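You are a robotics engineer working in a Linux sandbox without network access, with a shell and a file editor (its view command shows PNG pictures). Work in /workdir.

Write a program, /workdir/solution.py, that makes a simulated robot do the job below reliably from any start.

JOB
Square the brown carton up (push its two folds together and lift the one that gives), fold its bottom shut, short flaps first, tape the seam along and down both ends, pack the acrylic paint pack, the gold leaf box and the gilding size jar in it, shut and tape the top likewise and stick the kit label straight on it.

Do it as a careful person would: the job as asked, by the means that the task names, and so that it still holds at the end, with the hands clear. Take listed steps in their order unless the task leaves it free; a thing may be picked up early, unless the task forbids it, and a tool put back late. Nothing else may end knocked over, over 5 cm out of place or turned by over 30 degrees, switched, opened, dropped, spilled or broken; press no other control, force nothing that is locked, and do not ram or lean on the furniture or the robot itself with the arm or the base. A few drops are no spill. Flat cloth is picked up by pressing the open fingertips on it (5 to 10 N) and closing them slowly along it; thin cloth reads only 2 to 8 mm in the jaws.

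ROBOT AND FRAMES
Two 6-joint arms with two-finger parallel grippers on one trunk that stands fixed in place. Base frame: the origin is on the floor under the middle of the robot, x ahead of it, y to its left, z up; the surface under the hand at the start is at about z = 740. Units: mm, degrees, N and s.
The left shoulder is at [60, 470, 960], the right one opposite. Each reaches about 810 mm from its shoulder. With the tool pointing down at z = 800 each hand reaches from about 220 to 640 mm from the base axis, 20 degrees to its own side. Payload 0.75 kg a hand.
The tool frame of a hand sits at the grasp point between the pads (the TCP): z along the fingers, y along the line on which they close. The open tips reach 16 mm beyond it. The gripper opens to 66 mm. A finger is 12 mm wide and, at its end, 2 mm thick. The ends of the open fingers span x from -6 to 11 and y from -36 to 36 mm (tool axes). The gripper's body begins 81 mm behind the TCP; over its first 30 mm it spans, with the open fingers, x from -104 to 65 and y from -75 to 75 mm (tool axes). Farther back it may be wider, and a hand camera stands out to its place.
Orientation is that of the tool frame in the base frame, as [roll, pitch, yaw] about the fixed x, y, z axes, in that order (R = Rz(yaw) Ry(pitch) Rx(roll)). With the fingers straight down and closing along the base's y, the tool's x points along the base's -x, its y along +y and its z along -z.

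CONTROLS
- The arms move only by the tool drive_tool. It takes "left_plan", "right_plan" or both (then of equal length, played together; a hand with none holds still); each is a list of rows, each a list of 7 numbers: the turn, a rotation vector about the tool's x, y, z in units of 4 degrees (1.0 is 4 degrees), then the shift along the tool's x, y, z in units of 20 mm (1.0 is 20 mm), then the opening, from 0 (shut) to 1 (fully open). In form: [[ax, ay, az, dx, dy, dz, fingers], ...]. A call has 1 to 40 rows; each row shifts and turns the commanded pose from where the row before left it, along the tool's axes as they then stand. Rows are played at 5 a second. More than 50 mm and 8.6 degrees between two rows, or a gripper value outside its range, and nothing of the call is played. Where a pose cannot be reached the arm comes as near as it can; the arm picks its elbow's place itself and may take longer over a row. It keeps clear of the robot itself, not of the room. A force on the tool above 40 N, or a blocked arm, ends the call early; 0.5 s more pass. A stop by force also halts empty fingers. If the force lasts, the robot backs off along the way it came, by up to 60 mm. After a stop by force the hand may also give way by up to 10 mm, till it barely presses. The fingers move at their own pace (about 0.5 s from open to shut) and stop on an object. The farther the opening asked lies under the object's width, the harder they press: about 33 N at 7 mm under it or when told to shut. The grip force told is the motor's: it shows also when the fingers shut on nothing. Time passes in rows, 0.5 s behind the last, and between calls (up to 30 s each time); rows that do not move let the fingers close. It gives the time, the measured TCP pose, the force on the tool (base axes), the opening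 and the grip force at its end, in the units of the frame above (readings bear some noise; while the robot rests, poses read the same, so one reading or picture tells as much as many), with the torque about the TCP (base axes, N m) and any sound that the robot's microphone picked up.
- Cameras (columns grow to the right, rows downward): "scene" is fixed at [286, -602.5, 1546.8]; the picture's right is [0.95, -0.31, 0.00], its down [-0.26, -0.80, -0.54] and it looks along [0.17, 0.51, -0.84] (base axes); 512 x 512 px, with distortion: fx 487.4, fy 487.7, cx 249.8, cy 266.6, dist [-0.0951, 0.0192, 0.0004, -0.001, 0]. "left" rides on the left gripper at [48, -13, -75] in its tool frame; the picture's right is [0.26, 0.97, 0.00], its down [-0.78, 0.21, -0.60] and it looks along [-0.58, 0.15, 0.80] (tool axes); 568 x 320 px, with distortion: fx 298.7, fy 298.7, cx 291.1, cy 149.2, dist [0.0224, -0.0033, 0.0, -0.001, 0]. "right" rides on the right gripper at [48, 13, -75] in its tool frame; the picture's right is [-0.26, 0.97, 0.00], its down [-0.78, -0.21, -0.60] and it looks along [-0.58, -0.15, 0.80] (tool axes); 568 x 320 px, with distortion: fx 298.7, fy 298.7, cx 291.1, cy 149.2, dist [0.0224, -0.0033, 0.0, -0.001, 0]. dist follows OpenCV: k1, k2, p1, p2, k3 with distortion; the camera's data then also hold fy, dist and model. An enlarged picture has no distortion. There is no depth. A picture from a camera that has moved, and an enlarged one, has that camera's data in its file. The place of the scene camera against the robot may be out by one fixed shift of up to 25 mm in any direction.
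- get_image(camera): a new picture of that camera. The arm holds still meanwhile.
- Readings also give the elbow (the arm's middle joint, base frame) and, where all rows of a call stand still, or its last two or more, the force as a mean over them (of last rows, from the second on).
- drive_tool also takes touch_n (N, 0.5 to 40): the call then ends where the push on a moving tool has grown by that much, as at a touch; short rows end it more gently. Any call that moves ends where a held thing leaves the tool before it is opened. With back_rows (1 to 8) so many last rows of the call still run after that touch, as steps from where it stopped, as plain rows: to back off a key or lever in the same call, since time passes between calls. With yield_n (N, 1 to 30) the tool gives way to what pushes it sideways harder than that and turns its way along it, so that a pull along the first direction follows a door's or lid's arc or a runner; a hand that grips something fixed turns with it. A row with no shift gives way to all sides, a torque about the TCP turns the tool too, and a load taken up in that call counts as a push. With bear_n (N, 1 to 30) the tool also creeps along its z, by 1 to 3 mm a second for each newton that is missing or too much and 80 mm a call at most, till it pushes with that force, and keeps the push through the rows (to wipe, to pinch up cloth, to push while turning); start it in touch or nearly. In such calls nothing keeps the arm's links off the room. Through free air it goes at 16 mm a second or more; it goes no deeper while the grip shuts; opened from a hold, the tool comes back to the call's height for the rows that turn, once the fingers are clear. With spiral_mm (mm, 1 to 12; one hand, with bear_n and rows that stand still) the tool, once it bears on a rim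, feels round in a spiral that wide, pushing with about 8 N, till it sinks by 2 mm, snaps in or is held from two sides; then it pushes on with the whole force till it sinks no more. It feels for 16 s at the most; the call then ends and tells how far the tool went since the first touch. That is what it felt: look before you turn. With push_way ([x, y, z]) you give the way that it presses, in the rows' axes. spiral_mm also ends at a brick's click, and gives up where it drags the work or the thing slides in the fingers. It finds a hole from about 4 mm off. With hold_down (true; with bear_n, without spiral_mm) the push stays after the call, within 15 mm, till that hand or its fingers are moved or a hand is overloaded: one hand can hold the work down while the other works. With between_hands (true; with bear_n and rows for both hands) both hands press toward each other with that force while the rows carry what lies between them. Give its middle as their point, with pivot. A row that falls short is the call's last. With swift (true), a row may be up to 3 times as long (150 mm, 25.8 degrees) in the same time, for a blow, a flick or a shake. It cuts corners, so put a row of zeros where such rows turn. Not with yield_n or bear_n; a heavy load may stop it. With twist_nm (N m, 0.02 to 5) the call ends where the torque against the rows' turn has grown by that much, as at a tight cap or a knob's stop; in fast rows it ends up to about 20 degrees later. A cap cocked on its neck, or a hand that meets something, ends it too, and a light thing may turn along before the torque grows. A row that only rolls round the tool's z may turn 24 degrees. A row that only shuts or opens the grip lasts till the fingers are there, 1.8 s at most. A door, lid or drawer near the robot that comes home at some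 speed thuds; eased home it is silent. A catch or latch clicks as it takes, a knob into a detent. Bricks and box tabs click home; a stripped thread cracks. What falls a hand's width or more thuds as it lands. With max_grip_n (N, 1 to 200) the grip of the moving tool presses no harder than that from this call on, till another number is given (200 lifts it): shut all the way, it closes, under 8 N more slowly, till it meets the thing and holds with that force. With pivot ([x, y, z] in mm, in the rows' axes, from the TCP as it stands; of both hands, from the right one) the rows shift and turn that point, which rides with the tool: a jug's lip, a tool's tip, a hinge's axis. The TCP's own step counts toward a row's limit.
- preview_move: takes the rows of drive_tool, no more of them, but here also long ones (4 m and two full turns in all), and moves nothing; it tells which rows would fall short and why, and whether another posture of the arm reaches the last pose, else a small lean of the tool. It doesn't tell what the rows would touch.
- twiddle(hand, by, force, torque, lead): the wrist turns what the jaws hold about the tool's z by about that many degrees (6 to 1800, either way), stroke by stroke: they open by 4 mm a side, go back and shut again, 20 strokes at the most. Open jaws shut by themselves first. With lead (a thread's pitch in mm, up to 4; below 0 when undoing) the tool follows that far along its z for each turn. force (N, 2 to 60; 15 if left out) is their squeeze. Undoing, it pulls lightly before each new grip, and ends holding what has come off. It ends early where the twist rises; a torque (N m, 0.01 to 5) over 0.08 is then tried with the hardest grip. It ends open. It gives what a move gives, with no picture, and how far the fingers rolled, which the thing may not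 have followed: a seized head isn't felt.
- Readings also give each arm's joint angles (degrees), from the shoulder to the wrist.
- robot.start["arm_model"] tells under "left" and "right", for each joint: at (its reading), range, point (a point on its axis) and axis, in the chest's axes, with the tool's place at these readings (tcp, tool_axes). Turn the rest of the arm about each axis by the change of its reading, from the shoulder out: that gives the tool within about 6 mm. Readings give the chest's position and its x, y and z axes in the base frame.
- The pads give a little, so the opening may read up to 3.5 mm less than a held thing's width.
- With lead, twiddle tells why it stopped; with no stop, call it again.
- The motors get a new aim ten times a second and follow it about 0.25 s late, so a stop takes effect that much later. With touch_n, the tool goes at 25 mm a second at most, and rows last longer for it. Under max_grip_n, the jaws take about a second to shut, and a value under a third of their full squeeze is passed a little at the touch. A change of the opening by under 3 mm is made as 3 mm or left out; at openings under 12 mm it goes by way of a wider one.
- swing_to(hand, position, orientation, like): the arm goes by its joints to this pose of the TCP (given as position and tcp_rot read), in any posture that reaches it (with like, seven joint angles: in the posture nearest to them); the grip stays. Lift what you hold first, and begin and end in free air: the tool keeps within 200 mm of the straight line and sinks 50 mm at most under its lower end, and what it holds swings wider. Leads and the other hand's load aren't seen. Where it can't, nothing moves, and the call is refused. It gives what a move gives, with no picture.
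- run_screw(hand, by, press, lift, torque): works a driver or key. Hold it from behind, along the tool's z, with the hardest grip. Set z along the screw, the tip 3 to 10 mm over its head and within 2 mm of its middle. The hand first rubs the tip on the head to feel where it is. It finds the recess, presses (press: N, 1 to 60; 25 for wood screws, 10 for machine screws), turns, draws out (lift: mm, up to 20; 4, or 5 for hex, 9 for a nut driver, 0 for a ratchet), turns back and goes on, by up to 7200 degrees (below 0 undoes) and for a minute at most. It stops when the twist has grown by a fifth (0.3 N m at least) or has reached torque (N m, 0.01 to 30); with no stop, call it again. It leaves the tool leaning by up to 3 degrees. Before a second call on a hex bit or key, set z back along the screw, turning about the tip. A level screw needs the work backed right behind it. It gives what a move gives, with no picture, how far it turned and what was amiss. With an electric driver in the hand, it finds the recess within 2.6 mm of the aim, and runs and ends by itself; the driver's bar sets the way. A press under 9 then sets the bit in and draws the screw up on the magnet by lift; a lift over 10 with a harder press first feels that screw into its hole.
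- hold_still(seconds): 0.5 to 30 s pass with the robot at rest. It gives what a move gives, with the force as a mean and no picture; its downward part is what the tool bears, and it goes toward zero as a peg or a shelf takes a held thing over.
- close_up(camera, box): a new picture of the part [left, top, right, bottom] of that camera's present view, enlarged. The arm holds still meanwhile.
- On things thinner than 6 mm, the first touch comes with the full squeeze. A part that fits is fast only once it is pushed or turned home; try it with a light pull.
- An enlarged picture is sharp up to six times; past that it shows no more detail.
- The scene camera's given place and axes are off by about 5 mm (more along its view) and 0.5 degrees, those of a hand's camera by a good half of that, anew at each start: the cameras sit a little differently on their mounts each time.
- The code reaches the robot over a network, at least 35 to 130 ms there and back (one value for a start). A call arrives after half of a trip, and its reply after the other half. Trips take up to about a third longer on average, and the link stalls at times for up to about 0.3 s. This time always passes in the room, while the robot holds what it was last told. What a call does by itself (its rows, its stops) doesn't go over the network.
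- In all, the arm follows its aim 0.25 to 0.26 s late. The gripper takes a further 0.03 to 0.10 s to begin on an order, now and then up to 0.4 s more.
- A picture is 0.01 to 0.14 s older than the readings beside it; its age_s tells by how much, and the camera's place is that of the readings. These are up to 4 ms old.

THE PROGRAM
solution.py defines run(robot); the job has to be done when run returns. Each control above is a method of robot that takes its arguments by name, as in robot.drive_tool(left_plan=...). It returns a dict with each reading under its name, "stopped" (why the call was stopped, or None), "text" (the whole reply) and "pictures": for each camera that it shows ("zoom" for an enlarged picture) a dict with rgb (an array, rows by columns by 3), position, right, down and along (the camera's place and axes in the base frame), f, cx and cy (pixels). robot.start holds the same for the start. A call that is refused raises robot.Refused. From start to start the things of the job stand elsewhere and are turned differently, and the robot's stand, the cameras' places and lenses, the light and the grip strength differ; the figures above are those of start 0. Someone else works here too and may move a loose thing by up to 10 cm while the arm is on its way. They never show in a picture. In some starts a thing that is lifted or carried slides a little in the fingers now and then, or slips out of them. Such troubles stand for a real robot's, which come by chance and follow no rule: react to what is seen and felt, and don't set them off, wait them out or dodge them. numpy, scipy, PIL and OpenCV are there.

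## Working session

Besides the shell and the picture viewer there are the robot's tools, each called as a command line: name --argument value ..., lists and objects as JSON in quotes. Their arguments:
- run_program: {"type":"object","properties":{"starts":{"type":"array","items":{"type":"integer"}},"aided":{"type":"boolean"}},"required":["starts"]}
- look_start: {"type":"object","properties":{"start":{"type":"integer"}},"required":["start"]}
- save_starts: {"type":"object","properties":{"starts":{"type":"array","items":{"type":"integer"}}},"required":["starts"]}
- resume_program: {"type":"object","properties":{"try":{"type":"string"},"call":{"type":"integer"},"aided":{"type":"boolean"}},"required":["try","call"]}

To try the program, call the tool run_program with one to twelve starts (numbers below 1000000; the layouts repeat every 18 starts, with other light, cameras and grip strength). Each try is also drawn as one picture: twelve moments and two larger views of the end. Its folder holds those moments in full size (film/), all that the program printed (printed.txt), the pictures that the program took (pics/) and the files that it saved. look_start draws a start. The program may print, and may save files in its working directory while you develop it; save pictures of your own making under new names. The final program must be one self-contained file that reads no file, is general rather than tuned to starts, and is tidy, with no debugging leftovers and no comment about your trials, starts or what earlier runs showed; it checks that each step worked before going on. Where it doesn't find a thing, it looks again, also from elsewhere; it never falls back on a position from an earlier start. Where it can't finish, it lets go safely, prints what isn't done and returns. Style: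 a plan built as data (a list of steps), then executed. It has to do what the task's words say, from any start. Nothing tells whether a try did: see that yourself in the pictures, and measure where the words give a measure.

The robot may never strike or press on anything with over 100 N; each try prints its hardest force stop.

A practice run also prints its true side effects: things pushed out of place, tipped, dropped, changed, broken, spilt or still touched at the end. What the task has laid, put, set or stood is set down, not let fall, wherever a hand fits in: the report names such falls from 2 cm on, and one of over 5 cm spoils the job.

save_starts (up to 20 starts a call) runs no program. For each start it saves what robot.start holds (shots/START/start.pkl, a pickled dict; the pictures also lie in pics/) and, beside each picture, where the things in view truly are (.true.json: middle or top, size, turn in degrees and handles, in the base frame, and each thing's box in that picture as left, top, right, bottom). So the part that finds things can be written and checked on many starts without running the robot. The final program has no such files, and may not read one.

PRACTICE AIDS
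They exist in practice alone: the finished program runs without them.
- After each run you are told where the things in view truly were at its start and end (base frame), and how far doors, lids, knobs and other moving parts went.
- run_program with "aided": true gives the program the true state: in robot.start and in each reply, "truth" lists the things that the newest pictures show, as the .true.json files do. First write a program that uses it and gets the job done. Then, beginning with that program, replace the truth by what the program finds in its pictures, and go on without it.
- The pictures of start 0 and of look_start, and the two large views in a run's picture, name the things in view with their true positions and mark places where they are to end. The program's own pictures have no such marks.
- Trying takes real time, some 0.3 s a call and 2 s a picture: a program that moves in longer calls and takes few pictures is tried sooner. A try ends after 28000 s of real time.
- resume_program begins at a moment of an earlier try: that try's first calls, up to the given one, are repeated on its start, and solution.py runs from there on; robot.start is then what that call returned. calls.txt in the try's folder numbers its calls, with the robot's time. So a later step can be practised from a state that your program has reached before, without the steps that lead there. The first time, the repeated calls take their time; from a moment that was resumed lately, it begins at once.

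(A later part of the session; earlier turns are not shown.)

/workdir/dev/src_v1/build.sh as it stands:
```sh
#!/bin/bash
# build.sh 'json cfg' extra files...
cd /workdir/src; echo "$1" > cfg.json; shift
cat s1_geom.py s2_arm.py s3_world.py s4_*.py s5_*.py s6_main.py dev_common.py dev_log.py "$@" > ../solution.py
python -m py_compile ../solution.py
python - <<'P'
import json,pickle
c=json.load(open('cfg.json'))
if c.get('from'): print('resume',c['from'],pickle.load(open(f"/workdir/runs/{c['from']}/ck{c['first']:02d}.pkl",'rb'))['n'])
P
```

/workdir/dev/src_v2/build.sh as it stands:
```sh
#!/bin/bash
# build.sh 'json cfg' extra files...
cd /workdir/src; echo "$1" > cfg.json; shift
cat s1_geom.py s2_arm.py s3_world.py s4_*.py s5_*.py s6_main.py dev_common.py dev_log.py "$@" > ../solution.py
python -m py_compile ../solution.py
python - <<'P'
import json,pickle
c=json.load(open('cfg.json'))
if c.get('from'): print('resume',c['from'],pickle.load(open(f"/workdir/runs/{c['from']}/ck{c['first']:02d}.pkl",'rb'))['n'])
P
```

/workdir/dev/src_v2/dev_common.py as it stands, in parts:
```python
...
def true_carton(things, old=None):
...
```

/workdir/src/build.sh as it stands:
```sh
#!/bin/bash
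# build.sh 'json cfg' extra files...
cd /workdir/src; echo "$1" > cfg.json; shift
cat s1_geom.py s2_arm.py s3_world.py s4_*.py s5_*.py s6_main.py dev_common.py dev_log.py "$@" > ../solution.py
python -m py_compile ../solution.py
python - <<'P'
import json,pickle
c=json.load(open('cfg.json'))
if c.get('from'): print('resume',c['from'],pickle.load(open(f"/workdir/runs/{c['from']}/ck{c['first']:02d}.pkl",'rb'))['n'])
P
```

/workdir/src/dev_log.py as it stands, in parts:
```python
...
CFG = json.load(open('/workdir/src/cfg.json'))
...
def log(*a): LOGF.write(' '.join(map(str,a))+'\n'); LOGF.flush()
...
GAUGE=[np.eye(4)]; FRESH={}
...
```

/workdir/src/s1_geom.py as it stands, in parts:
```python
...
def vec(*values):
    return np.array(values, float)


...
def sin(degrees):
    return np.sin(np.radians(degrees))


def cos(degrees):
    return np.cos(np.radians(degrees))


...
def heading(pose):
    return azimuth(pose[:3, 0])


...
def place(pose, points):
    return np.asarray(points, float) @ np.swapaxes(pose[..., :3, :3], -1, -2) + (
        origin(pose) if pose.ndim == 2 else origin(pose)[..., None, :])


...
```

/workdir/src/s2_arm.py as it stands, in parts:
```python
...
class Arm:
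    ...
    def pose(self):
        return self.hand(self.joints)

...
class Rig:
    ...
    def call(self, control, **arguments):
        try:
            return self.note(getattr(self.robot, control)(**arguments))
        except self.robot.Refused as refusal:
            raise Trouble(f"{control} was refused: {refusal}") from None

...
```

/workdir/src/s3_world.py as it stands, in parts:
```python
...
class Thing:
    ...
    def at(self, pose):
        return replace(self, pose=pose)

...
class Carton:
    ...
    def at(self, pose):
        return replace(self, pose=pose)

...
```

```bash
cd /workdir/src; cat s4_1pic.py
```

```text
# ---------------------------------------------------------------------------- pictures

# Ranges of warmth (red over blue), greenness and lightness: logarithms, less the table's.
COLOURS = {"table": ((-1, .2), (-.11, .11), (-1.1, .35)),
           "card": ((.66, 4), (-.15, .7), (-1.7, 2)),
           "green": ((-1, .8), (.11, 2), (-3, 2)),
           "glossy": ((-1, 4), (-2, 2), (-5, 4)),
           "pale": ((-1, .72), (-.12, .12), (-.6, 3)),
           "white": ((-1, .56), (-.12, .12), (-.1, 3)),
           "red": ((.4, 4), (-2, -.2), (-3, 2)),
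           "orange": ((1.2, 4), (-.2, 2), (-3, 2))}
COLOUR_BLUR = vec(.12, .06, .2)
TONES = np.array([(1, 0, -1), (-.5, 1, -.5), (0, 1, 0)], np.float32)


def tones_of(rgb):
    """Warmth, greenness and lightness; a red that is cut off is estimated from green and blue."""
    logs = np.log(cv2.GaussianBlur(rgb.astype(np.float32), (0, 0), .8) + 6)
    red, green, blue = np.moveaxis(logs, -1, 0)
    red[:] = np.where(rgb[..., 0] < 250, red, np.maximum(red, green + .6 * (green - blue)))
    return logs @ TONES.T


class Camera:
    def __init__(self, name, arm, shot):
        self.name, self.arm = name, arm
        self.error = np.zeros(6)        # shift and turn from where it is said to be
        self.mount = np.eye(4) if arm is None else invert(arm.hand(arm.read)) @ said_pose(shot)
        tones = tones_of(shot["rgb"]).reshape(-1, 3)
        lit = tones[tones[:, 2] > np.percentile(tones[:, 2], 30)]
        self.table_tone = np.median(lit[lit[:, 0] < np.percentile(lit[:, 0], 3) + .15], 0)


def said_pose(shot):
    pose = shift(*shot["position"])
    axes = np.transpose([shot["right"], shot["down"], shot["along"]])
    pose[:3, :3] = Rotation.from_matrix(axes).as_matrix()
    return pose


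class Picture:
    """A picture without distortion, in which the robot's own body counts as hidden."""

    def __init__(self, camera, shot, body):
        self.camera, self.said = camera, said_pose(shot)
        self.read = camera.arm.read.copy() if camera.arm else None
        self.lens = np.array([(shot["f"], 0, shot["cx"]),
                              (0, shot.get("fy", shot["f"]), shot["cy"]), (0, 0, 1)])
        straighten = partial(cv2.undistort, cameraMatrix=self.lens,
                             distCoeffs=vec(*shot.get("dist", [0] * 5)))
        self.tones = tones_of(straighten(shot["rgb"])) - camera.table_tone
        self.masks = {}
        shown = np.ones(self.tones.shape[:2], np.uint8)
        for x, y, z, radius in place_balls(invert(self.pose), body):
            if z > radius + 15:
                size = shot["f"] * (radius + 4 + z / 60) * math.hypot(x, y, z) / z ** 2
                cv2.circle(shown, self.pixels(vec(x, y, z)).round().astype(int), int(size), 0, -1)
        coloured = sum(map(self.mask, ("table", "card", "green", "red", "white"))) > .5
        shown |= coloured & (self.tones[..., 2] > -.8)
        shown = cv2.morphologyEx(shown, cv2.MORPH_CLOSE, np.ones((5, 5), np.uint8))
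        shown &= straighten(np.full_like(shown, 255)) // 255
        self.shown = cv2.erode(shown, np.ones((5, 5), np.uint8), borderValue=0).astype(np.float32)

    @property
    def pose(self):
        arm = self.camera.arm
        said = arm.hand(self.read + arm.offsets) @ self.camera.mount if arm else self.said
        return said @ nudge(self.camera.error)

    def pixels(self, points):
        """Where points, given in the camera's frame, show."""
        return (points / np.maximum(points[..., 2:], 1)) @ self.lens[:2].T

    def mask(self, colour):
        """For each pixel, from 0 to 1, how surely it has that colour."""
        if colour not in self.masks:
            low, high = np.transpose(COLOURS[colour])
            within = np.minimum(self.tones - low, high - self.tones) / COLOUR_BLUR
            sure = np.clip(.5 + within.min(-1), 0, 1).astype(np.float32)
            self.masks[colour] = sure if colour == "table" else sure * (1 - self.mask("table"))
        return self.masks[colour]

    def sample(self, layer, points):
        """Values of a layer at rows of points, given in the camera's frame."""
        return cv2.remap(layer, self.pixels(points).astype(np.float32), None, cv2.INTER_LINEAR)

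    def values(self, layer, points):
        """A layer's value at each of the points; NaN where it is hidden."""
        rows = place(invert(self.pose), points.reshape(-1, 3)).reshape(len(points), -1, 3)
        shown = (self.sample(self.shown, rows) > .9) & (rows[..., 2] > 20)
        return np.where(shown, self.sample(layer, rows), np.nan).reshape(points.shape[:-1])

    def shares(self, colour, points):
        return self.values(self.mask(colour), points)

    def warmth(self, points):
        return self.values(self.tones[..., 0].copy(), points)

    def find_edges(self, colour, points, normals, reach):
        """Along each normal: how far away the colour ends, if it ends there, and if that shows."""
        def line(offsets):
            return points[:, None] + offsets[..., None] * normals[:, None]

        steps, window = np.linspace(-reach, reach, 41), np.linspace(-4, 4, 17)
        pixel = points[:, 2:] / self.lens[0, 0]
        shown = self.sample(self.shown, line(steps))
        sure = self.sample(self.mask(colour), line(steps))
        offsets = steps[np.cumsum((sure - .5) * shown, 1).argmax(1)]
        for _ in range(2):
            near = line(offsets[:, None] + pixel * window)
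            tones = self.sample(self.tones, near) * (1, 1.5, .3)
            outer = tones[:, -3:].mean(1)
            step = tones[:, :3].mean(1) - outer
            mix = np.einsum("nij,nj->ni", tones - outer[:, None], step / (step ** 2).sum(1)[:, None].clip(1e-3))
            offsets = offsets + (mix.clip(0, 1).mean(1) - .5) * 8.5 * pixel[:, 0]
        sure = self.sample(self.mask(colour), near)
        found = (sure[:, :4].mean(1) - sure[:, -4:].mean(1) > .4) & (self.sample(self.shown, near).min(1) > .9)
        return offsets, found, shown[:, 20] > .9


# ---------------------------------------------------------------------------- outlines

SURE = .62      # share of an outline that must match
ENDLESS_TABLE = box_between((-5e3, -5e3, TABLE - 20), (5e3, 5e3, TABLE), "table")


def stretched(box):
    """The matrix that stretches the unit box to this one."""
    return box.pose * np.r_[box.half, 1]


@cache
def unit_prism(is_round):
    """Face normals, and first and last points of the edges, of the unit box or cylinder."""
    sides = 24 if is_round else 4
    angles = np.arange(sides) * 360 / sides
    ring = np.c_[cos(angles), sin(angles), np.zeros(sides)]
    corners = place(rot_z(180 / sides), ring) / cos(180 / sides)
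    following = np.roll(corners, 1, 0)
    return (np.vstack([ring, Z, -Z]), np.vstack([corners + Z, corners - Z, corners - Z]),
            np.vstack([following + Z, following - Z, corners + Z]))


def first_hits(boxes, eye, points):
    """For the rays from the eye through the points: the box met first (or -1), and how far on."""
    depths = []
    for box in boxes:
        faces, inward = unit_prism(box.is_round)[0], invert(stretched(box))
        start = place(inward, eye)
        rates = (place(inward, points) - start) @ faces.T + 1e-12
        crossings = (1 - faces @ start) / rates
        enter = np.where(rates < 0, crossings, -np.inf).max(1)
        leave = np.where(rates > 0, crossings, np.inf).min(1)
        depths.append(np.where((enter < leave) & (enter > 0), enter, np.inf))
    return np.where(np.isfinite(np.min(depths, 0)), np.argmin(depths, 0), -1), np.min(depths, 0)


class Outline(NamedTuple):
    """Spots at which a colour ends, each fixed on one of the boxes."""
    owners: np.ndarray
    spots: np.ndarray
    normals: np.ndarray
    colours: np.ndarray

    def on(self, boxes):
        frames = np.array([stretched(box) for box in boxes])[self.owners]
        return np.einsum("nij,nj->ni", frames[:, :3, :3], self.spots) + origin(frames)

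    def only(self, keep):
        return Outline(*(column[keep] for column in self))


def outline_of(boxes, eye, width, others, spacing=8):
    """The outline as seen from the eye, where the colour and its surround are `width` wide.

    Only the table among the other boxes counts as a surround, and no other colour may lie behind.
    """
    columns = []
    for index, box in enumerate(boxes):
        _, firsts, lasts = unit_prism(box.is_round)
        runs = (lasts - firsts) * box.half
        counts = np.round(np.linalg.norm(runs, axis=1) / spacing + .4 * box.is_round).astype(int)
        edges = np.repeat(np.arange(len(runs)), counts)
        shares = (np.arange(len(edges)) - (np.cumsum(counts) - counts)[edges] + .5) / counts[edges]
        spots = firsts[edges] + shares[:, None] * (lasts - firsts)[edges]
        points = place(stretched(box), spots)
        normals = unit(np.cross(runs[edges] @ box.pose[:3, :3].T, points - eye))
        normals *= np.sign(((points - origin(box.pose)) * normals).sum(1))[:, None]
        columns.append((np.full(len(edges), index), spots, normals, np.full(len(edges), box.colour)))
    outline = Outline(*map(np.concatenate, zip(*columns)))
    outline = outline.only(outline.colours != "")
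    colours = np.array([box.colour for box in boxes + others] + [""])
    for offset in (.3, -.5, width / 2, width, -width / 2):
        hits, depths = first_hits(boxes + others, eye, outline.on(boxes) + offset * outline.normals)
        own, same = (hits >= 0) & (hits < len(boxes)), colours[hits] == outline.colours
        surround = (colours[hits] == "table") | own & ~same & (depths > .97)
        outline = outline.only(own & same if offset < 0 else surround)
    behind, _ = first_hits(others, eye, outline.on(boxes) - width / 2 * outline.normals)
    return outline.only(np.isin(colours[len(boxes):][behind], ("", "table")))


class Fit(NamedTuple):
    values: np.ndarray
    matched: int        # spots of the outline that were found where they should be
    shown: int          # spots that were in view
    doubt: float        # of the first two values

    @property
    def share(self):
        return (self.matched + 2) / (self.shown + 4)

    @property
    def score(self):
        return 2 * self.matched - self.shown

    @property
    def sure(self):
        return self.share > SURE and self.doubt < 1.3


def fit(pictures, sketch, spread, reaches, others):
    """Values for which the boxes of `sketch(values)` match their outlines in the pictures.

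    `spread` says how far each value may be expected to lie from zero.
    """
    free, values = np.flatnonzero(spread), np.zeros(len(spread))
    for reach in reaches:
        trials = []
        for change in [*np.eye(len(spread))[free] * .1, 0]:
            trials.append((sketch(values + change), [invert(picture.pose) for picture in pictures]))
        boxes = trials[-1][0]
        slopes, offsets, shown = [np.zeros((0, len(free)))], [[]], 0
        for i, picture in enumerate(pictures):
            outline = outline_of(boxes, origin(picture.pose), max(reach, 4), others)
            for colour in set(outline.colours):
                own = outline.only(outline.colours == colour)
                points = np.array([place(views[i], own.on(varied)) for varied, views in trials])
                normals = own.normals @ picture.pose[:3, :3]
                offset, found, visible = picture.find_edges(colour, points[-1], normals, reach)
                slopes.append(((points[:-1] - points[-1]) * normals).sum(-1).T[found] * 10)
                offsets.append(offset[found])
                shown += visible.sum()
        slopes, offsets = np.vstack(slopes), np.concatenate(offsets)
        step, misses = np.zeros(len(free)), offsets
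        for scale in np.geomspace(reach, max(reach / 4, 1), 8):
            weights = 1 / (1 + (misses / scale) ** 2) ** 2 / max(reach, 3) ** 2
            doubts = np.linalg.inv((slopes.T * weights) @ slopes + np.diag(spread[free] ** -2.0))
            step = doubts @ ((slopes.T * weights) @ offsets - values[free] / spread[free] ** 2)
            misses = offsets - slopes @ step
        values[free] += step
    return Fit(values, int((np.abs(misses) < 3).sum()), int(shown),
               math.sqrt(np.linalg.norm(doubts[:2, :2], 2)))


def search(pictures, boxes, others, low, high, turns, grain, count=4):
    """The likeliest motions along the table that bring the boxes onto their outlines.

    The first box's middle is tried between `low` and `high`, turned by up to `turns` either way.
    """
    pivot = origin(boxes[0].pose)
    spots = np.stack(np.meshgrid(*(np.arange(a, b + 1, grain) for a, b in zip(low, high)), pivot[2:]), -1)
    spots = spots.reshape(-1, 3)
    spots = spots[gaps(as_balls(spots[:, None]), [box for box in others if box.colour != "table"]) > 12]
    patches = spots[:, None] + grain * np.array([NOWHERE, X, -X, Y, -Y])
    shares = np.array([picture.shares(boxes[0].colour, patches) for picture in pictures])
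    visible = np.isfinite(shares).any(-1)
    likely = ((shares > .5).sum(-1) > 1).sum(0) > visible.sum(0) * .5
    spots, visible = spots[likely], visible[:, likely]
    if not len(spots):
        return []
    radius = max(np.linalg.norm(box.dots(1e3)[:, :2] - pivot[:2], axis=1).max() for box in boxes)
    angles = np.linspace(-turns, turns, 1 + 2 * math.ceil(math.radians(turns) * radius / grain))
    cells, scores = np.unique(spots // 150, axis=0, return_inverse=True)[1], np.zeros((len(angles), len(spots)))
    for (i, angle), cell in itertools.product(enumerate(angles), set(cells)):
        group = spots[cells == cell]
        turned = [box.moved(shift(*group.mean(0)) @ rot_z(angle) @ shift(*-pivot)) for box in boxes]
        contrasts = [np.zeros((len(group), 0))]
        for picture in itertools.compress(pictures, visible[:, cells == cell].any(1)):
            outline = outline_of(turned, origin(picture.pose), 2 * grain, [ENDLESS_TABLE], 2 * grain)
            for colour in set(outline.colours):
                own = outline.only(outline.colours == colour)
                points = own.on(turned) + (group - group.mean(0))[:, None]
                contrasts.append(picture.shares(colour, points - grain * own.normals)
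                                 - picture.shares(colour, points + grain * own.normals))
        contrasts = np.hstack(contrasts)
        scores[i, cells == cell] = np.nansum(contrasts, 1) / (np.isfinite(contrasts).sum(1) + 15)
    motions = []
    while len(motions) < count and scores.max() > .15:
        i, j = np.unravel_index(scores.argmax(), scores.shape)
        motions.append(shift(*spots[j]) @ rot_z(angles[i]) @ shift(*-pivot))
        scores[np.ix_(np.abs(angles - angles[i]) < 25, np.linalg.norm(spots - spots[j], axis=1) < 3 * grain)] = 0
    return motions
```

```bash
cd /workdir/src; cat s3_world.py
```

```text
# ---------------------------------------------------------------------------- the things

TABLE = 740.0
LENGTH, WIDTH, CARD, FLAP = 210.0, 150.0, 3.5, 76.0
LONG_HINGE, SHORT_HINGE = 50.5, 47.0            # from the carton's middle
LONG_FLAP, SHORT_FLAP = 204.0, 142.0
FAR, LEFT, NEAR, RIGHT = range(4)               # the walls of a carton that stands
FLAT = 2.0                                      # angle between the walls of the flat carton

ROBOT_BOXES = [box_between((-260, -640, 700), (195, 640, 835))] + [
    box_between((-20, y - 80, 835), (140, y + 80, 990)) for y in (-470, 470)]
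# Till the table has been looked over: anything low in front, anything tall at the back.
UNSEEN = [box_between((200, -800, 0), (900, 600, 860)), box_between((620, -800, 0), (900, 600, 1100))]

# The label sticks out of the feeder toward its -x.
LABEL_LENGTH, LABEL_WIDTH, LABEL_EDGE, FEEDER_HEIGHT = 114.0, 76.0, -83.0, 75.0
LABEL = Box(shift(), vec(LABEL_LENGTH / 2, LABEL_WIDTH / 2, .2), "white")
FEEDER = [LABEL.moved(shift(LABEL_EDGE + LABEL_LENGTH / 2, 0, FEEDER_HEIGHT)),
          box_between((-59, -60, 0), (59, 60, FEEDER_HEIGHT - .5))]

LEAFLET = [box_between((0, -210, 0), (2, 210, 297), "white").moved(rot_y(27.5)),
           box_between((10, -210, 0), (193, 210, 5))]

# The tape gun's frame: x from the handle to the roller, z along the roll's axle.
GUN_HEIGHT, GUN_WEIGHT = 29.0, 4.0
ROLL, ROLLER, BLADE = vec(36.5, 10, 0), vec(141, -50, 1), vec(129.5, -23.5, 1)
ROLLER_RADIUS = 12.5
GUN = [drum(ROLL, 36, 52, "red"), drum(ROLL, 52, 49, "orange"),
       box_between((-151, -27.5, -16), (-25, -8, 16), "red"), box_between((80, -63, -29), (154, -15, 29))]
GUN_BALLS = np.array(
    [(*(ROLL + 28 * vec(cos(a), sin(a), 0)), 31) for a in range(0, 360, 45)]
    + [(x, -18, 0, 20) for x in range(-138, -20, 28)]
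    + [(x, y, z, 14) for x, y in ((141, -50), (122, -32), (100, -35)) for z in (-15, 15)], float)


@dataclass
class Thing:
    """A rigid thing. It has no pose till it is found, nor while it is held or packed."""
    name: str
    shape: list
    grain: float = 9.0          # steps in which to search for it
    turns: float = 180.0        # how far from its usual heading it can look different
    height: float = 0.0         # of its frame over the table
    pose: np.ndarray = None

    @property
    def spread(self):
        return vec(15, 15, 10 if self.turns else 0)

    def boxes(self):
        return [] if self.pose is None else [box.moved(self.pose) for box in self.shape]

    def at(self, pose):
        return replace(self, pose=pose)

    def varied(self, values):
        return self.at(shift(*values[:2]) @ self.pose @ rot_z(values[2]))

    def rivals(self):
        """Other shapes that the thing may have where it is."""
        return []

    def postures(self):
        """The ways in which it may rest on the table."""
        return [self if self.pose is not None else self.at(shift(z=TABLE + self.height))]


@dataclass
class Item(Thing):
    """A thing to pack; its frame is at the middle of its foot, x along its length."""
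    across: float = 0.0         # how far from the carton's seam it goes, toward the near wall
    slot: np.ndarray = None     # its pose in the carton, once it is packed

    @classmethod
    def sized(cls, name, size, colour, across, is_round=False):
        box = Box(shift(z=size[2] / 2), vec(*size) / 2, colour, is_round)
        return cls(name, [box], turns=0 if is_round else 90, across=across)

    @property
    def size(self):
        return 2 * self.shape[0].half

    @property
    def slots(self):
        """Its poses in the left and the right half of the carton."""
        return [shift(along, self.across, CARD / 2 - SHORT_HINGE) @ rot_z(90) for along in (41, -41)]

    def box(self, pose=None):
        return self.shape[0].moved(self.pose if pose is None else pose)


@dataclass
class Carton:
    """The pose is at the carton's middle, x along the long walls and z along the folds.

    flaps[0] are the flaps at the +z end and flaps[1] the others, each angle counted inward from
    its wall's plane. Of a carton that stands, z points up and x to the left; of one that lies,
    y points up.
    """
    pose: np.ndarray
    shear: float = 90.0
    flaps: np.ndarray = field(default_factory=lambda: np.zeros((2, 4)))
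    name, grain, turns = "carton", 14.0, 45.0

    @classmethod
    def lying(cls, base, shear):
        """On a long wall whose middle is at `base` on the table, +z toward the base's -x."""
        across = vec(cos(shear), sin(shear), 0) * WIDTH / 2
        return cls(base @ shift(z=CARD) @ rot_z(-90) @ rot_x(90) @ shift(*across), shear)

    @property
    def base(self):
        return self.pose @ invert(Carton.lying(np.eye(4), self.shear).pose)

    @property
    def stands(self):
        return abs(self.pose[2, 2]) > .7

    @property
    def spread(self):
        """How far a look may correct the place, the heading, the shear and each flap."""
        if self.shear < 20:
            return np.r_[15, 15, 8, np.zeros(9)]
        loose = (self.flaps < 60) * (vec(12, 1.5) if self.stands else vec(4, 4))[:, None]
        return np.r_[15, 15, 8, 4, loose.ravel()]

    def at(self, pose):
        return replace(self, pose=pose)

    def varied(self, values):
        shear = self.shear + values[3]
        if self.stands:
            pose = shift(*values[:2]) @ self.pose @ rot_z(values[2])
        else:
            pose = Carton.lying(shift(*values[:2]) @ self.base @ rot_z(values[2]), shear).pose
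        return Carton(pose, shear, self.flaps + values[4:].reshape(2, 4))

    def rivals(self):
        if not self.stands:
            return [Carton.lying(self.base, shear) for shear in range(2, 125, 15)
                    if abs(shear - self.shear) > 10 and self.flaps.max() < 45]
        return [self.with_flaps([wall], angle) for wall in range(4) for angle in (-30, 5, 45, 80)
                if abs(angle - self.flaps[0, wall]) > 20]

    def postures(self):
        tipped = self.tipped()
        turned = [tipped, tipped.tipped().tipped()] if self.shear > 60 else []
        return [self] + [each.moved_to(0, 0, heading(self.pose)).upright() for each in turned]

    def moved_to(self, x, y, toward):
        """The carton on the table at that place, its left end pointing toward that azimuth."""
        height = WIDTH / 2 + CARD
        if self.stands:
            height = LONG_HINGE + (CARD / 2 if self.upright().flaps[1].min() > 45 else FLAP)
        turned = rot_z(wrap(toward - heading(self.pose), 180))[:3, :3] @ self.pose[:3, :3]
        pose = shift(x, y, TABLE + height)
        pose[:3, :3] = turned
        return self.at(pose)

    def tipped(self):
        return self.at(self.pose @ rot_x(math.copysign(90, self.pose[1, 0])))

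    def with_flaps(self, walls, angle):
        flaps = self.flaps.copy()
        flaps[0, list(walls)] = angle
        return replace(self, flaps=flaps)

    def upright(self):
        """The same carton; if it stands, described with z upward and x to the left."""
        carton = self
        if not carton.stands:
            return carton
        if carton.pose[2, 2] < 0:
            carton = Carton(carton.pose @ rot_x(180), 180 - carton.shear,
                            carton.flaps[::-1, [NEAR, LEFT, FAR, RIGHT]])
        if abs(wrap(heading(carton.pose) - 105)) > 90:
            carton = Carton(carton.pose @ rot_z(180), carton.shear, np.roll(carton.flaps, 2, 1))
        return carton

    def boxes(self):
        """For each wall: the wall, its flap at +z and its flap at -z."""
        along, across = X * LENGTH / 2, vec(cos(self.shear), sin(self.shear), 0) * WIDTH / 2
        sides = ((-across, 0), (along, self.shear), (across, 180), (-along, self.shear + 180))
        panels = []
        for wall, (middle, direction) in enumerate(sides):
            width, hinge, flap = ((WIDTH, SHORT_HINGE, SHORT_FLAP) if wall % 2
                                  else (LENGTH, LONG_HINGE, LONG_FLAP))
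            plane = self.pose @ shift(*middle) @ rot_z(direction) @ shift(y=-CARD / 2)
            panels.append(Box(plane, vec(width / 2, CARD / 2, hinge), "card"))
            for end, angle in zip((1, -1), self.flaps[:, wall]):
                pose = plane @ shift(z=end * hinge) @ rot_x(-end * angle) @ shift(z=end * FLAP / 2)
                panels.append(Box(pose, vec(flap, CARD, FLAP) / 2, "card"))
        return panels


class Room:
    """What the arms must keep off. Outside of routes, fingers and loads may reach the table.

    Loose boxes can be moved out of the way, so coming near them only leaves less to spare.
    """

    def __init__(self, boxes, loose=()):
        self.boxes, self.loose = ROBOT_BOXES + boxes, loose

    def loose_gaps(self, balls):
        return np.maximum(gaps(balls, self.loose), IN_THE_WAY) - 5

    def gaps(self, balls, strict=False):
        low = balls[..., FIRST_FOREARM_BALL:None if strict else FIRST_FINGER_BALL, :]
        balls = balls[..., FIRST_FOREARM_BALL:, :]
        return np.min([gaps(balls, self.boxes), self.loose_gaps(balls),
                       (low[..., 2] - low[..., 3]).min(-1) - TABLE], 0)


class Scene:
    """Where the things are believed to be."""

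    def __init__(self):
        self.carton = None
        self.items = [Item.sized("acrylic paint pack", (110, 52, 28), "green", 0),
                      Item.sized("gold leaf box", (85, 50, 32), "glossy", 28),
                      Item.sized("gilding size jar", (48, 48, 41), "pale", -45, is_round=True)]
        self.gun = Thing("tape gun", GUN, turns=80, height=GUN_HEIGHT)
        self.feeder = Thing("label feeder", FEEDER, turns=60)
        self.leaflet = Thing("leaflet", LEAFLET, grain=20, turns=20)
        self.unseen = UNSEEN
        self.seams = 0          # that are taped
        self.near_edge, self.left_edge = 200.0, 500.0       # of the table

    @property
    def table(self):
        return box_between((self.near_edge, self.left_edge - 1300, TABLE - 20),
                           (self.near_edge + 700, self.left_edge, TABLE), "table")

    def things(self):
        return [thing for thing in (self.carton, self.gun, self.feeder, self.leaflet, *self.items)
                if thing is not None and thing.pose is not None]

    def loose_items(self):
        return [item for item in self.items if item.pose is not None]

    def packed_boxes(self, carton):
        return [item.box(carton.pose @ item.slot) for item in self.items if item.slot is not None]

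    def boxes(self, *but):
        left_out = [thing.name for thing in but]
        return [box for thing in self.things() if thing.name not in left_out for box in thing.boxes()]

    def room(self, *but):
        return Room(self.unseen + self.boxes(*but))
```

```bash
cd /workdir/src; sed -n 1,444p s2_arm.py
```

```text
# ---------------------------------------------------------------------------- the arms

TIP = 16.0                                      # fingertips beyond the TCP
JAWS = 66.0
ELBOW, FOREARM, HAND = vec(59.55, 0, 300), 300.0, 199.8 + TIP
JOINT_LOW, JOINT_HIGH = vec(-175, -104, 2, -175, -105, -175), vec(175, 70, 178, 175, 126, 175)
JOINT_AXIS = (2, 1, 1, 2, 1, 2)
JOINT_SWEEP = vec(9, 9, 7, 3.5, 3.5, 2)         # mm that the arm moves for a degree
SAG = vec(0, .145, .125, .5, .35, 0)            # degrees per N m of the arm's own weight
GIVE = vec(.66, .115, .126, .4, .7, 2.7)        # degrees per N m of load
FRICTION = vec(.18, .65, .4, .12, .12, .25)     # degrees by which a joint trails
MASSES = ((1, .79, (41.7, 0, 210)), (2, .32, (0, 0, 105)), (3, .41, (0, 0, -45)),
          (4, .12, (0, 0, 45)), (5, .85, (-12, 0, 105 - HAND)))

UPPER_ARM_BALLS = np.array([(0, 0, z, 48) for z in range(0, 300, 55)] + [(45, 0, 300, 62)], float)
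FOREARM_BALLS = np.array([(0, 0, z, 38) for z in range(50, 280, 45)] + [(0, 0, 300, 45)], float)
PALM_BALLS = np.array(
    [(x, y, -100, 16) for x in (-16, 16) for y in np.linspace(-61, 61, 7)]
    + [(50, y, -94, 17) for y in (-12, 12)]
    + [(x, y, z, 19) for x, z in ((-86, -116), (-64, -128), (-42, -136)) for y in (-6, 6)]
    + [(0, 0, z, 42) for z in (-140, -175)], float)
FINGER_BALLS = np.array(
    [(x, 2, -2, 3) for x in (-4, 6)] + [(x, 5, -16, 5) for x in (-7, 8)]
    + [(x, 9, -33, 7) for x in (-11, 11)] + [(x, 12, -50, 9) for x in (-14, 0, 14)]
    + [(x, 16, -72, 12) for x in (-16, 0, 16)], float)


@dataclass
class Load:
    """What a hand holds, in the hand's frame."""
    balls: np.ndarray = field(default_factory=lambda: np.zeros((0, 4)))
    weight: float = 0.0
    centre: np.ndarray = field(default_factory=NOWHERE.copy)
    contact: np.ndarray = field(default_factory=NOWHERE.copy)    # where pushes act


class Arm:
    """Kinematics of one arm, and the orders that bring its soft joints to where they are wanted.

    A row is six true joint angles, the opening of the jaws and the force to push with.
    """

    def __init__(self, name):
        self.name = name
        self.side = 1 if name == "left" else -1
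        self.shoulder = vec(60, 470 * self.side, 960)
        self.sense = vec(-self.side, 1, 1, -self.side, 1, -self.side)
        self.offsets = np.zeros(6)      # true joint angles less those read
        self.read = np.zeros(6)
        self.width = JAWS
        self.row = np.zeros(10)         # the row last aimed at
        self.ordered = np.zeros(6)      # the joint angles last ordered for it
        self.trail = np.zeros(6)        # which way each joint went last
        self.trim = np.zeros(6)
        self.load = Load()

    @property
    def joints(self):
        return self.read + self.offsets

    @property
    def pose(self):
        return self.hand(self.joints)

    @property
    def target(self):
        return self.hand(self.row[:6])

    @property
    def miss(self):
        """From where the hand is to where it is aimed."""
        return origin(self.target) - origin(self.pose)

    @property
    def push(self):
        return self.row[7:]

    @property
    def is_free(self):
        return not self.push.any() and not self.load.weight

    def links(self, joints):
        """The frame behind each joint; the last is the hand's."""
        steps = (shift(*self.shoulder), shift(), shift(*ELBOW), shift(z=FOREARM), shift(),
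                 shift(z=HAND))
        frames, frame = [], np.eye(4)
        for i, step in enumerate(steps):
            frame = frame @ step @ spin(JOINT_AXIS[i], self.sense[i] * joints[..., i])
            frames.append(frame)
        return np.stack(frames, -3)

    def hand(self, joints):
        return self.links(joints)[..., 5, :, :]

    def axes(self, links):
        return np.stack([self.sense[i] * links[..., i, :3, a]
                         for i, a in enumerate(JOINT_AXIS)], -2)

    def solve(self, poses):
        """Joint angles for the poses, wrist bent forward and wrist flipped; NaN out of reach."""
        reach = origin(poses) - HAND * poses[..., :3, 2] - self.shoulder
        span, upper = np.linalg.norm(reach, axis=-1), np.linalg.norm(ELBOW)
        crank = np.degrees(math.atan2(ELBOW[0], ELBOW[2]))
        with np.errstate(invalid="ignore"):
            bend = np.arccos((span ** 2 - upper ** 2 - FOREARM ** 2) / (2 * upper * FOREARM))
            rise = np.arccos((upper ** 2 + span ** 2 - FOREARM ** 2) / (2 * upper * span))
        waist = azimuth(reach.T)
        lean = np.degrees(np.arccos(reach[..., 2] / span) - rise) - crank
        elbow = np.degrees(bend) + crank
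        wrist = np.swapaxes(rot_z(waist) @ rot_y(lean + elbow), -1, -2) @ poses
        joints = self.sense * np.stack([
            waist, lean, elbow, azimuth(wrist[..., :2, 2].T),
            np.degrees(np.arccos(np.clip(wrist[..., 2, 2], -1, 1))),
            azimuth((wrist[..., 2, :2] * (-1, 1)).T)], -1)
        return np.stack([joints, wrap(joints * (1, 1, 1, 1, -1, 1) + (0, 0, 0, 180, 0, 180))])

    def follow(self, poses, start):
        """Joint angles along a row of poses, each nearest to the one before."""
        path = []
        for pair in np.swapaxes(self.solve(poses), 0, 1):
            steps = wrap(pair - start)
            start = start + steps[np.argmin(np.abs(steps).sum(1))]
            path.append(start)

    def balls(self, joints, grip, load=None):
        """The arm as balls: upper arm first, then forearm and palm, then fingers, then the load."""
        links = self.links(joints)
        parts = [place_balls(links[..., link, :, :], balls) for link, balls in
                 ((1, UPPER_ARM_BALLS), (2, FOREARM_BALLS), (5, PALM_BALLS))]
        opened = shift() + np.multiply.outer(grip * JAWS / 2, shift(y=1) - shift())
        parts += [place_balls(links[..., 5, :, :] @ np.diag([1, side, 1, 1]) @ opened, FINGER_BALLS)
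                  for side in (1, -1)]
        parts.append(place_balls(links[..., 5, :, :], (load or self.load).balls))
        return np.concatenate(parts, -2)

    def body(self):
        return self.balls(self.joints, self.width / JAWS)

    def torques(self, links, point, force):
        arms = (point[..., None, :] - origin(links)) / 1000
        return (np.cross(self.axes(links), arms) * force[..., None, :]).sum(-1)

    def orders_for(self, rows):
        """Joint angles to order for the rows, allowing for weight, friction, load and push."""
        joints, links = rows[:, :6], self.links(rows[:, :6])
        trails = []
        for step in np.diff(joints, axis=0, prepend=self.row[None, :6]):
            self.trail = np.clip(self.trail + step / .15, -1, 1)
            trails.append(self.trail)
        self.row = rows[-1].copy()

        def torques(link, point, force):
            return self.torques(links, place(links[:, link], [point])[:, 0], force)

        weight = sum(torques(link, point, 9.81 * mass * Z) * (np.arange(6) <= link)
                     for link, mass, point in MASSES)
        load = (torques(5, self.load.contact, rows[:, 7:])
                + torques(5, self.load.centre, self.load.weight * Z))
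        return joints - self.offsets + SAG * weight + GIVE * load + FRICTION * trails + self.trim

    def take_reading(self, reply):
        self.width = reply[self.name + "_gripper_width"]
        self.read = np.delete(reply[self.name + "_joint angles"], 2)
        pose = shift(*reply[self.name + "_position"])
        pose[:3, :3] = Rotation.from_euler(
            "xyz", reply[self.name + "_tcp_rot"], degrees=True).as_matrix()
        finer = self.follow((pose @ shift(z=TIP))[None], self.read)[0]
        if np.abs(finer - self.read).max() < .3:
            self.read = finer

    def start_afresh(self):
        """Take the place where the arm stands as its aim."""
        self.row = np.r_[self.joints, self.row[6], NOWHERE]
        self.ordered = self.read.copy()
        self.trim = np.zeros(6)


# ---------------------------------------------------------------------------- tracks and routes

FIRST_FOREARM_BALL = len(UPPER_ARM_BALLS)
FIRST_FINGER_BALL = FIRST_FOREARM_BALL + len(FOREARM_BALLS) + len(PALM_BALLS)
AMPLE = 12.0            # degrees or mm to spare that count as plenty
ROUTE_GAP, IN_THE_WAY = 22.0, 13.0


class Key(NamedTuple):
    """A pose for a hand to go to, with its opening and push there and the speed on the way."""
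    pose: np.ndarray
    grip: float
    push: np.ndarray = NOWHERE
    pace: float = 20.0      # mm a row
    rows: int = 1           # rows at the least


class Leg(NamedTuple):
    name: str
    arm: Arm
    stretches: list         # for each key, the rows from the key before up to it

    def reversed(self):
        return self._replace(stretches=[rows[::-1] for rows in self.stretches[::-1]])


class Track:
    """A hand's way through named legs of keys, solved for the joints.

    `spare` is the least that the way keeps from joint limits and from obstacles.
    """

    def __init__(self, arm, legs, room, start=None, load=None, solver=None):
        self.arm, self.load, self.spans = arm, load or Load(), {}
        last = next(iter(legs.values()))[0]
        if start is not None:
            last = Key(arm.hand(start[:6]), start[6], start[7:])
        poses, extras = [last.pose], [np.r_[last.grip, last.push]]
        for name, keys in legs.items():
            self.spans[name] = []
            for key in keys:
                step = invert(last.pose) @ key.pose
                count = math.ceil(max(key.rows, np.linalg.norm(origin(step)) / key.pace,
                                      np.linalg.norm(turn_of(step)) / 5))
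                shares = np.arange(1, count + 1) / count
                self.spans[name].append(slice(len(poses) - 1, len(poses) + count))
                poses.extend(blend(last.pose, key.pose, shares))
                extras.extend(extras[-1] + np.outer(shares, np.r_[key.grip, key.push] - extras[-1]))
                last = key
        self.rows, self.spare = None, -math.inf
        poses = np.array(poses)
        both = arm.solve(poses)
        if np.isnan(both).any():
            return
        if solver:
            paths = solver(arm, poses)
        else:
            paths = [arm.follow(poses, first)
                     for first in (both[:, 0] if start is None else [start[:6]])]
        path = max(paths, key=lambda p: min(joint_spare(p), AMPLE) - np.abs(p[:, 3]).mean() / 90)
        self.rows, self.spare = np.hstack([path, extras]), min(joint_spare(path), AMPLE)
        if self.spare > 0:
            self.spare = min(self.spare, room.gaps(self.balls()).min() - 3)

    def balls(self):
        return self.arm.balls(self.rows[:, :6], self.rows[:, 6], self.load)

    def __getitem__(self, name):
        return Leg(name, self.arm, [self.rows[span] for span in self.spans[name]])


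def joint_spare(path):
    """Degrees to spare to joint limits, to the stretched elbow and to a whirling wrist."""
    whirl = np.abs(np.diff(path, axis=0)).max(initial=0)
    return min((path - JOINT_LOW).min() - 3, (JOINT_HIGH - path).min() - 3,
               path[:, 2].min() - 22, 35 - whirl)


def best_of(options, spare=lambda option: option.spare, patience=20):
    """The first option with plenty to spare, else the one with most. Once a fair one is found, only
    so many more are tried."""
    best, most = None, -math.inf
    for option in options:
        value = spare(option)
        if best is None or value > most + .5:
            best, most = option, value
        patience -= most > 4.5
        if most >= AMPLE - .5 or patience < 0:
            break
    return best


def resample(rows, count):
    """`count` rows evenly along the given ones, less the first."""
    at = np.linspace(0, len(rows) - 1, count + 1)[1:]
    return np.column_stack([np.interp(at, np.arange(len(rows)), column) for column in rows.T])


def sweep(joints):
    return np.linalg.norm(joints * JOINT_SWEEP, axis=-1)


def find_route(arm, goal, free_gap):
    """Waypoints in joint space from the arm's aim to the goal; `free_gap` rates joint angles."""
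    ends = np.array([arm.row[:6], goal])
    end_gaps = np.minimum(free_gap(ends), ROUTE_GAP)

    def is_free(a, b):
        line = np.linspace(a, b, 2 + int(sweep(b - a) / 20))
        needed = (end_gaps[:, None] - 3 + sweep(line - ends[:, None]) / 10).min(0)
        return (free_gap(line) >= np.minimum(needed, ROUTE_GAP)).all()

    def usable(nodes):
        nodes = [n for n in nodes if joint_spare(n[None]) > 0]
        return [n for n in nodes if free_gap(n[None])[0] > ROUTE_GAP]

    nodes = list(ends) + usable(
        arm.follow((shift(z=up) @ arm.hand(end) @ back(away))[None], end)[0]
        for end in ends for up, away in ((0, 60), (60, 0), (60, 60), (140, 0), (140, 90), (240, 40)))
    verdicts, dice = {}, np.random.default_rng(0)
    for _ in range(8):
        costs = sweep(np.array(nodes)[:, None] - np.array(nodes)) + 100
        while True:
            for (i, j), free in verdicts.items():
                if not free:
                    costs[i, j] = costs[j, i] = 0
            _, before = dijkstra(costs, indices=1, return_predecessors=True)
            if before[0] < 0:
                break
            way = [0]
            while way[-1] != 1:
                way.append(before[way[-1]])
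            for edge in zip(way, way[1:]):
                if edge not in verdicts:
                    verdicts[edge] = is_free(nodes[edge[0]], nodes[edge[1]])
                if not verdicts[edge]:
                    break
            else:
                return [nodes[i] for i in way]
        shares = np.clip(dice.uniform(-.5, 1.5, (16, 6)), 0, 1)
        extra = ends[0] + shares * (ends[1] - ends[0]) + dice.normal(0, 15, (16, 6))
        extra[:, 1:3] = dice.uniform((-55, 50), (15, 125), (16, 2))
        nodes += usable(extra)
    raise NoWay(f"the {arm.name} arm finds no free way")


# ---------------------------------------------------------------------------- driving

class Rig:
    """Both arms of the robot, driven in true joint angles."""

    def __init__(self, robot):
        self.robot = robot
        self.left, self.right = self.arms = Arm("left"), Arm("right")
        self.sounds = []
        self.note(robot.start)
        for arm in self.arms:
            arm.row[6] = min(arm.width / JAWS, 1)
            arm.start_afresh()

    def other(self, arm):
        return self.right if arm is self.left else self.left

    def note(self, reply):
        for arm in self.arms:
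            if arm.name + "_position" in reply:
                arm.take_reading(reply)
        self.sounds += [line for line in reply["text"].split("\n") if line.startswith("heard")]
        return reply

    def call(self, control, **arguments):
        try:
            return self.note(getattr(self.robot, control)(**arguments))
        except self.robot.Refused as refusal:
            raise Trouble(f"{control} was refused: {refusal}") from None

    def wait(self, seconds):
        self.call("hold_still", seconds=seconds)

    def drive(self, rows, **options):
        """Play rows, given as {arm: rows}; steps too long for the robot are divided."""
        orders = {}
        for arm, own in rows.items():
            first = np.r_[arm.ordered, arm.row[6]]
            orders[arm] = np.vstack([first, np.c_[arm.orders_for(own), own[:, 6]]])
            arm.ordered = orders[arm][-1, :6]
        sizes = [np.abs(tool_steps(arm, own)) for arm, own in orders.items()]
        parts = np.ceil(np.max([np.maximum(np.linalg.norm(s[:, :3], axis=1) / 2,
                                           np.linalg.norm(s[:, 3:], axis=1) / 2.3)
                                for s in sizes], 0) + 1e-9).astype(int)
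        plans = {}
        for arm, own in orders.items():
            own = np.vstack([own[:1]] + [resample(own[i:i + 2], n) for i, n in enumerate(parts)])
            plans[arm.name + "_plan"] = np.c_[tool_steps(arm, own), own[1:, 6].clip(0, 1)].tolist()
        for i in range(0, parts.sum(), 40):
            reply = self.call("drive_tool", **{k: p[i:i + 40] for k, p in plans.items()}, **options)
            if reply["stopped"]:
                for arm in rows:
                    arm.start_afresh()
                raise Trouble(f"a move was stopped: {reply['stopped']}")

    def play(self, *legs, **options):
        """Drive the arms through their legs, key by key in step with each other."""
        rows = {leg.arm: [] for leg in legs}
        for stretches in zip(*(leg.stretches for leg in legs)):
            count = max(map(len, stretches)) - 1
            for leg, stretch in zip(legs, stretches):
                rows[leg.arm].extend(resample(stretch, count))
        self.drive({arm: np.array(own) for arm, own in rows.items()}, **options)

    def settle(self, *arms, within=1.0):
        """Trim the orders till the hands stand at their aims, apart from the way they push."""
        for _ in range(4):
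            errors = {}
            for arm in arms:
                miss, push = arm.miss, arm.push
                held_off = push * (miss @ push) / (push @ push + 1e-9)
                if np.linalg.norm(miss - held_off) > within:
                    wanted = arm.follow((shift(*-held_off) @ arm.target)[None], arm.row[:6])[0]
                    errors[arm] = np.clip(np.nan_to_num(wanted - arm.joints), -3, 3)
            if not errors:
                return
            for arm, error in errors.items():
                arm.trim = arm.trim + error
                arm.trail = np.clip(arm.trail + error / .15, -1, 1)
            self.drive({arm: arm.row[None] for arm in errors})

    def swing(self, arm, joints):
        """Go to joint angles near by as an absolute order, which also sets the wrist's posture."""
        ordered = arm.orders_for(np.r_[joints, arm.row[6], NOWHERE][None])[0]
        pose = arm.hand(ordered) @ back(TIP)
        angles = Rotation.from_matrix(pose[:3, :3]).as_euler("xyz", degrees=True)
        self.call("swing_to", hand=arm.name, position=origin(pose).tolist(),
                  orientation=angles.tolist(), like=np.insert(ordered, 2, 0).tolist())
        arm.ordered = ordered

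    def travel(self, arm, goal, room, grip=None):
        """Bring an arm to joint angles on a way that is clear of the room and the other arm."""
        grip = arm.row[6] if grip is None else grip
        other, widest = self.other(arm).body(), max(grip, arm.width / JAWS)

        def free_gap(joints):
            balls = arm.balls(joints, widest)
            return np.minimum(room.gaps(balls, strict=True), ball_gaps(balls, other) - 10)

        route = find_route(arm, goal, free_gap)
        path = []
        for a, b in zip(route, route[1:]):
            count = 2 + int(max(sweep(b - a) / 32, np.abs(b - a)[3:].sum() / 8))
            shares = np.arange(1, count + 1) / count
            path.extend(a + np.outer(shares - sin(360 * shares) / 12, b - a))
        arm.trim = np.zeros(6)
        extras = np.zeros((len(path), 4))
        extras[:, 0] = np.linspace(arm.row[6], grip, len(path) + 1)[1:]
        self.drive({arm: np.hstack([path, extras])})
        if sweep(arm.joints - goal) > 40:
            self.swing(arm, goal)


def tool_steps(arm, orders):
    """The robot's rows, less the opening, that lead from each set of joint angles to the next."""
    poses = arm.hand(orders[:, :6]) @ back(TIP)
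    steps = invert(poses[:-1]) @ poses[1:]
    return np.c_[turn_of(steps) / 4, origin(steps) / 20]
```

```bash
cd /workdir/src; cp -r /workdir/src /workdir/dev/src_v3; cat > /tmp/x1.py <<'E'
def tr(rig,tag):
    r=rig.call('close_up',camera='scene',box=CFG['zoom']); cv2.imwrite(f'snap_{NCALL[0]:04d}_{tag}.jpg',r['pictures']['zoom']['rgb'][...,::-1])
    c=true_carton(r['truth'])
    if c is None: log('       no truth'); return
    c=c.at(GAUGE[0]@c.pose); a=vec(cos(c.shear),sin(c.shear),0)*75
    L,R=place(c.pose,[-105*X-a,105*X+a])
    log(f'       sh {c.shear:.1f} L {L} R {R} tilt {np.degrees(np.arcsin(c.pose[2,0])):.1f} az {heading(c.pose):.1f}')
def snap(rig,tag): tr(rig,tag)
E
./build.sh '{"from":"088_start56","first":2,"upto":3,"setbacks":0,"split":["squeeze","lift"],"snap":["down","squeeze","lift"],"zoom":[130,130,400,400]}' /tmp/x1.py
```

```text
resume 088_start56 177
```

resume_program --try "088_start56" --call 177 --aided true

```text
start 56: the program ran to its end; ended at 506 s after 43 calls; force stops 0; side effects: kit carton is still touched; kit carton right is still touched; kit carton left is still touched; picture: runs/089_start56/film.png
truly, at the start (base frame, mm): acrylic paint pack middle [340.0, 203.0, 754.0], turned -18.0 degrees; brown carton inside top [320.0, -102.0, 818.0], turned -73.0 degrees; gold leaf box middle [315.0, 95.0, 756.0], turned 180.0 degrees; gilding size jar middle [337.0, 315.0, 760.0], turned -67.0 degrees; kit label middle [470.0, 132.0, 815.0], turned -104.0 degrees; brown carton left wall middle [355.0, -61.0, 748.0], turned to 2.0 degrees (shut 90.0, open 0.0); brown carton left bottom flap middle [273.0, -85.0, 748.0], turned to 0.0 degrees (shut 90.0, open 0.0); brown carton front bottom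 flap middle [278.0, -115.0, 742.0], turned to 0.0 degrees (shut 90.0, open 0.0); brown carton left top flap middle [436.0, -37.0, 748.0], turned to 0.0 degrees (shut 90.0, open 0.0); brown carton back wall middle [406.0, -233.0, 751.0], turned to 178.0 degrees (shut 90.0, open 0.0); brown carton front top flap middle [448.0, -64.0, 742.0], turned to 0.0 degrees (shut 90.0, open 0.0); brown carton back bottom flap middle [321.0, -259.0, 751.0], turned to 0.0 degrees (shut 90.0, open 0.0); brown carton right wall middle [415.0, -262.0, 744.0], turned to 2.0 degrees (shut 90.0, open 0.0); brown carton right bottom flap middle [333.0, -286.0, 744.0], turned to -0.0 degrees (shut 90.0, open 0.0); brown carton back top flap middle [491.0, -208.0, 751.0], turned to 0.0 degrees (shut 90.0, open 0.0); label feeder middle [495.0, 126.0, 777.0], turned -104.0 degrees
truly, at the end (base frame, mm): brown carton middle [349.0, -94.0, 785.0], turned -85.0 degrees; acrylic paint pack middle [340.0, 203.0, 754.0], turned -18.0 degrees; brown carton inside top [302.0, -67.0, 855.0], turned -85.0 degrees; gold leaf box middle [286.0, 459.0, 756.0], turned -179.0 degrees; gilding size jar middle [337.0, 315.0, 760.0], turned -67.0 degrees; kit label middle [470.0, 132.0, 815.0], turned -104.0 degrees; brown carton left wall middle [347.0, -64.0, 778.0], turned to 2.1 degrees (shut 90.0, open 0.0); brown carton right wall middle [363.0, -257.0, 861.0], turned to 2.1 degrees (shut 90.0, open 0.0); brown carton left top flap middle [431.0, -57.0, 778.0], turned to 0.0 degrees (shut 90.0, open 0.0); brown carton left bottom flap middle [262.0, -72.0, 778.0], turned to 0.0 degrees (shut 90.0, open 0.0); brown carton back wall middle [361.0, -227.0, 855.0], turned to 177.9 degrees (shut 90.0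, open 0.0); brown carton right top flap middle [448.0, -250.0, 861.0], turned to 0.0 degrees (shut 90.0, open 0.0); brown carton back bottom flap middle [272.0, -234.0, 854.0], turned to 0.0 degrees (shut 90.0, open 0.0); brown carton back top flap middle [449.0, -219.0, 855.0], turned to 0.0 degrees (shut 90.0, open 0.0); label feeder middle [495.0, 126.0, 777.0], turned -104.0 degrees; red tape gun middle [465.0, -433.0, 769.0], turned 28.0 degrees
truly, parts that move: brown carton left wall turns from 90 (shut) to 0 (open) degrees: 2 at the start, 2 to 2.1 on the way, 2.1 at the end; brown carton left bottom flap turns from 90 (shut) to 0 (open) degrees: 0 at the start, 0 to 0 on the way, 0 at the end; brown carton front bottom flap turns from 90 (shut) to 0 (open) degrees: 0 at the start, 0 to 0 on the way, 0 at the end; brown carton left top flap turns from 90 (shut) to 0 (open) degrees: 0 at the start, 0 to 0 on the way, 0 at the end; brown carton back wall turns from 90 (shut) to 0 (open) degrees: 178 at the start, 177.9 to 178 on the way, 177.9 at the end; brown carton front top flap turns from 90 (shut) to 0 (open) degrees: 0 at the start, 0 to 0 on the way, 0 at the end; brown carton back bottom flap turns from 90 (shut) to 0 (open) degrees: 0 at the start, 0 to 0 on the way, 0 at the end; brown carton right wall turns from 90 (shut) to 0 (open) degrees: 2 at the start, 2 to 2.1 on the way, 2.1 at the end
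Setback at 'square the carton up': a move was stopped: stopped in row 3 (right hand): the arm was blocked; the commanded pose is now the measured one
```

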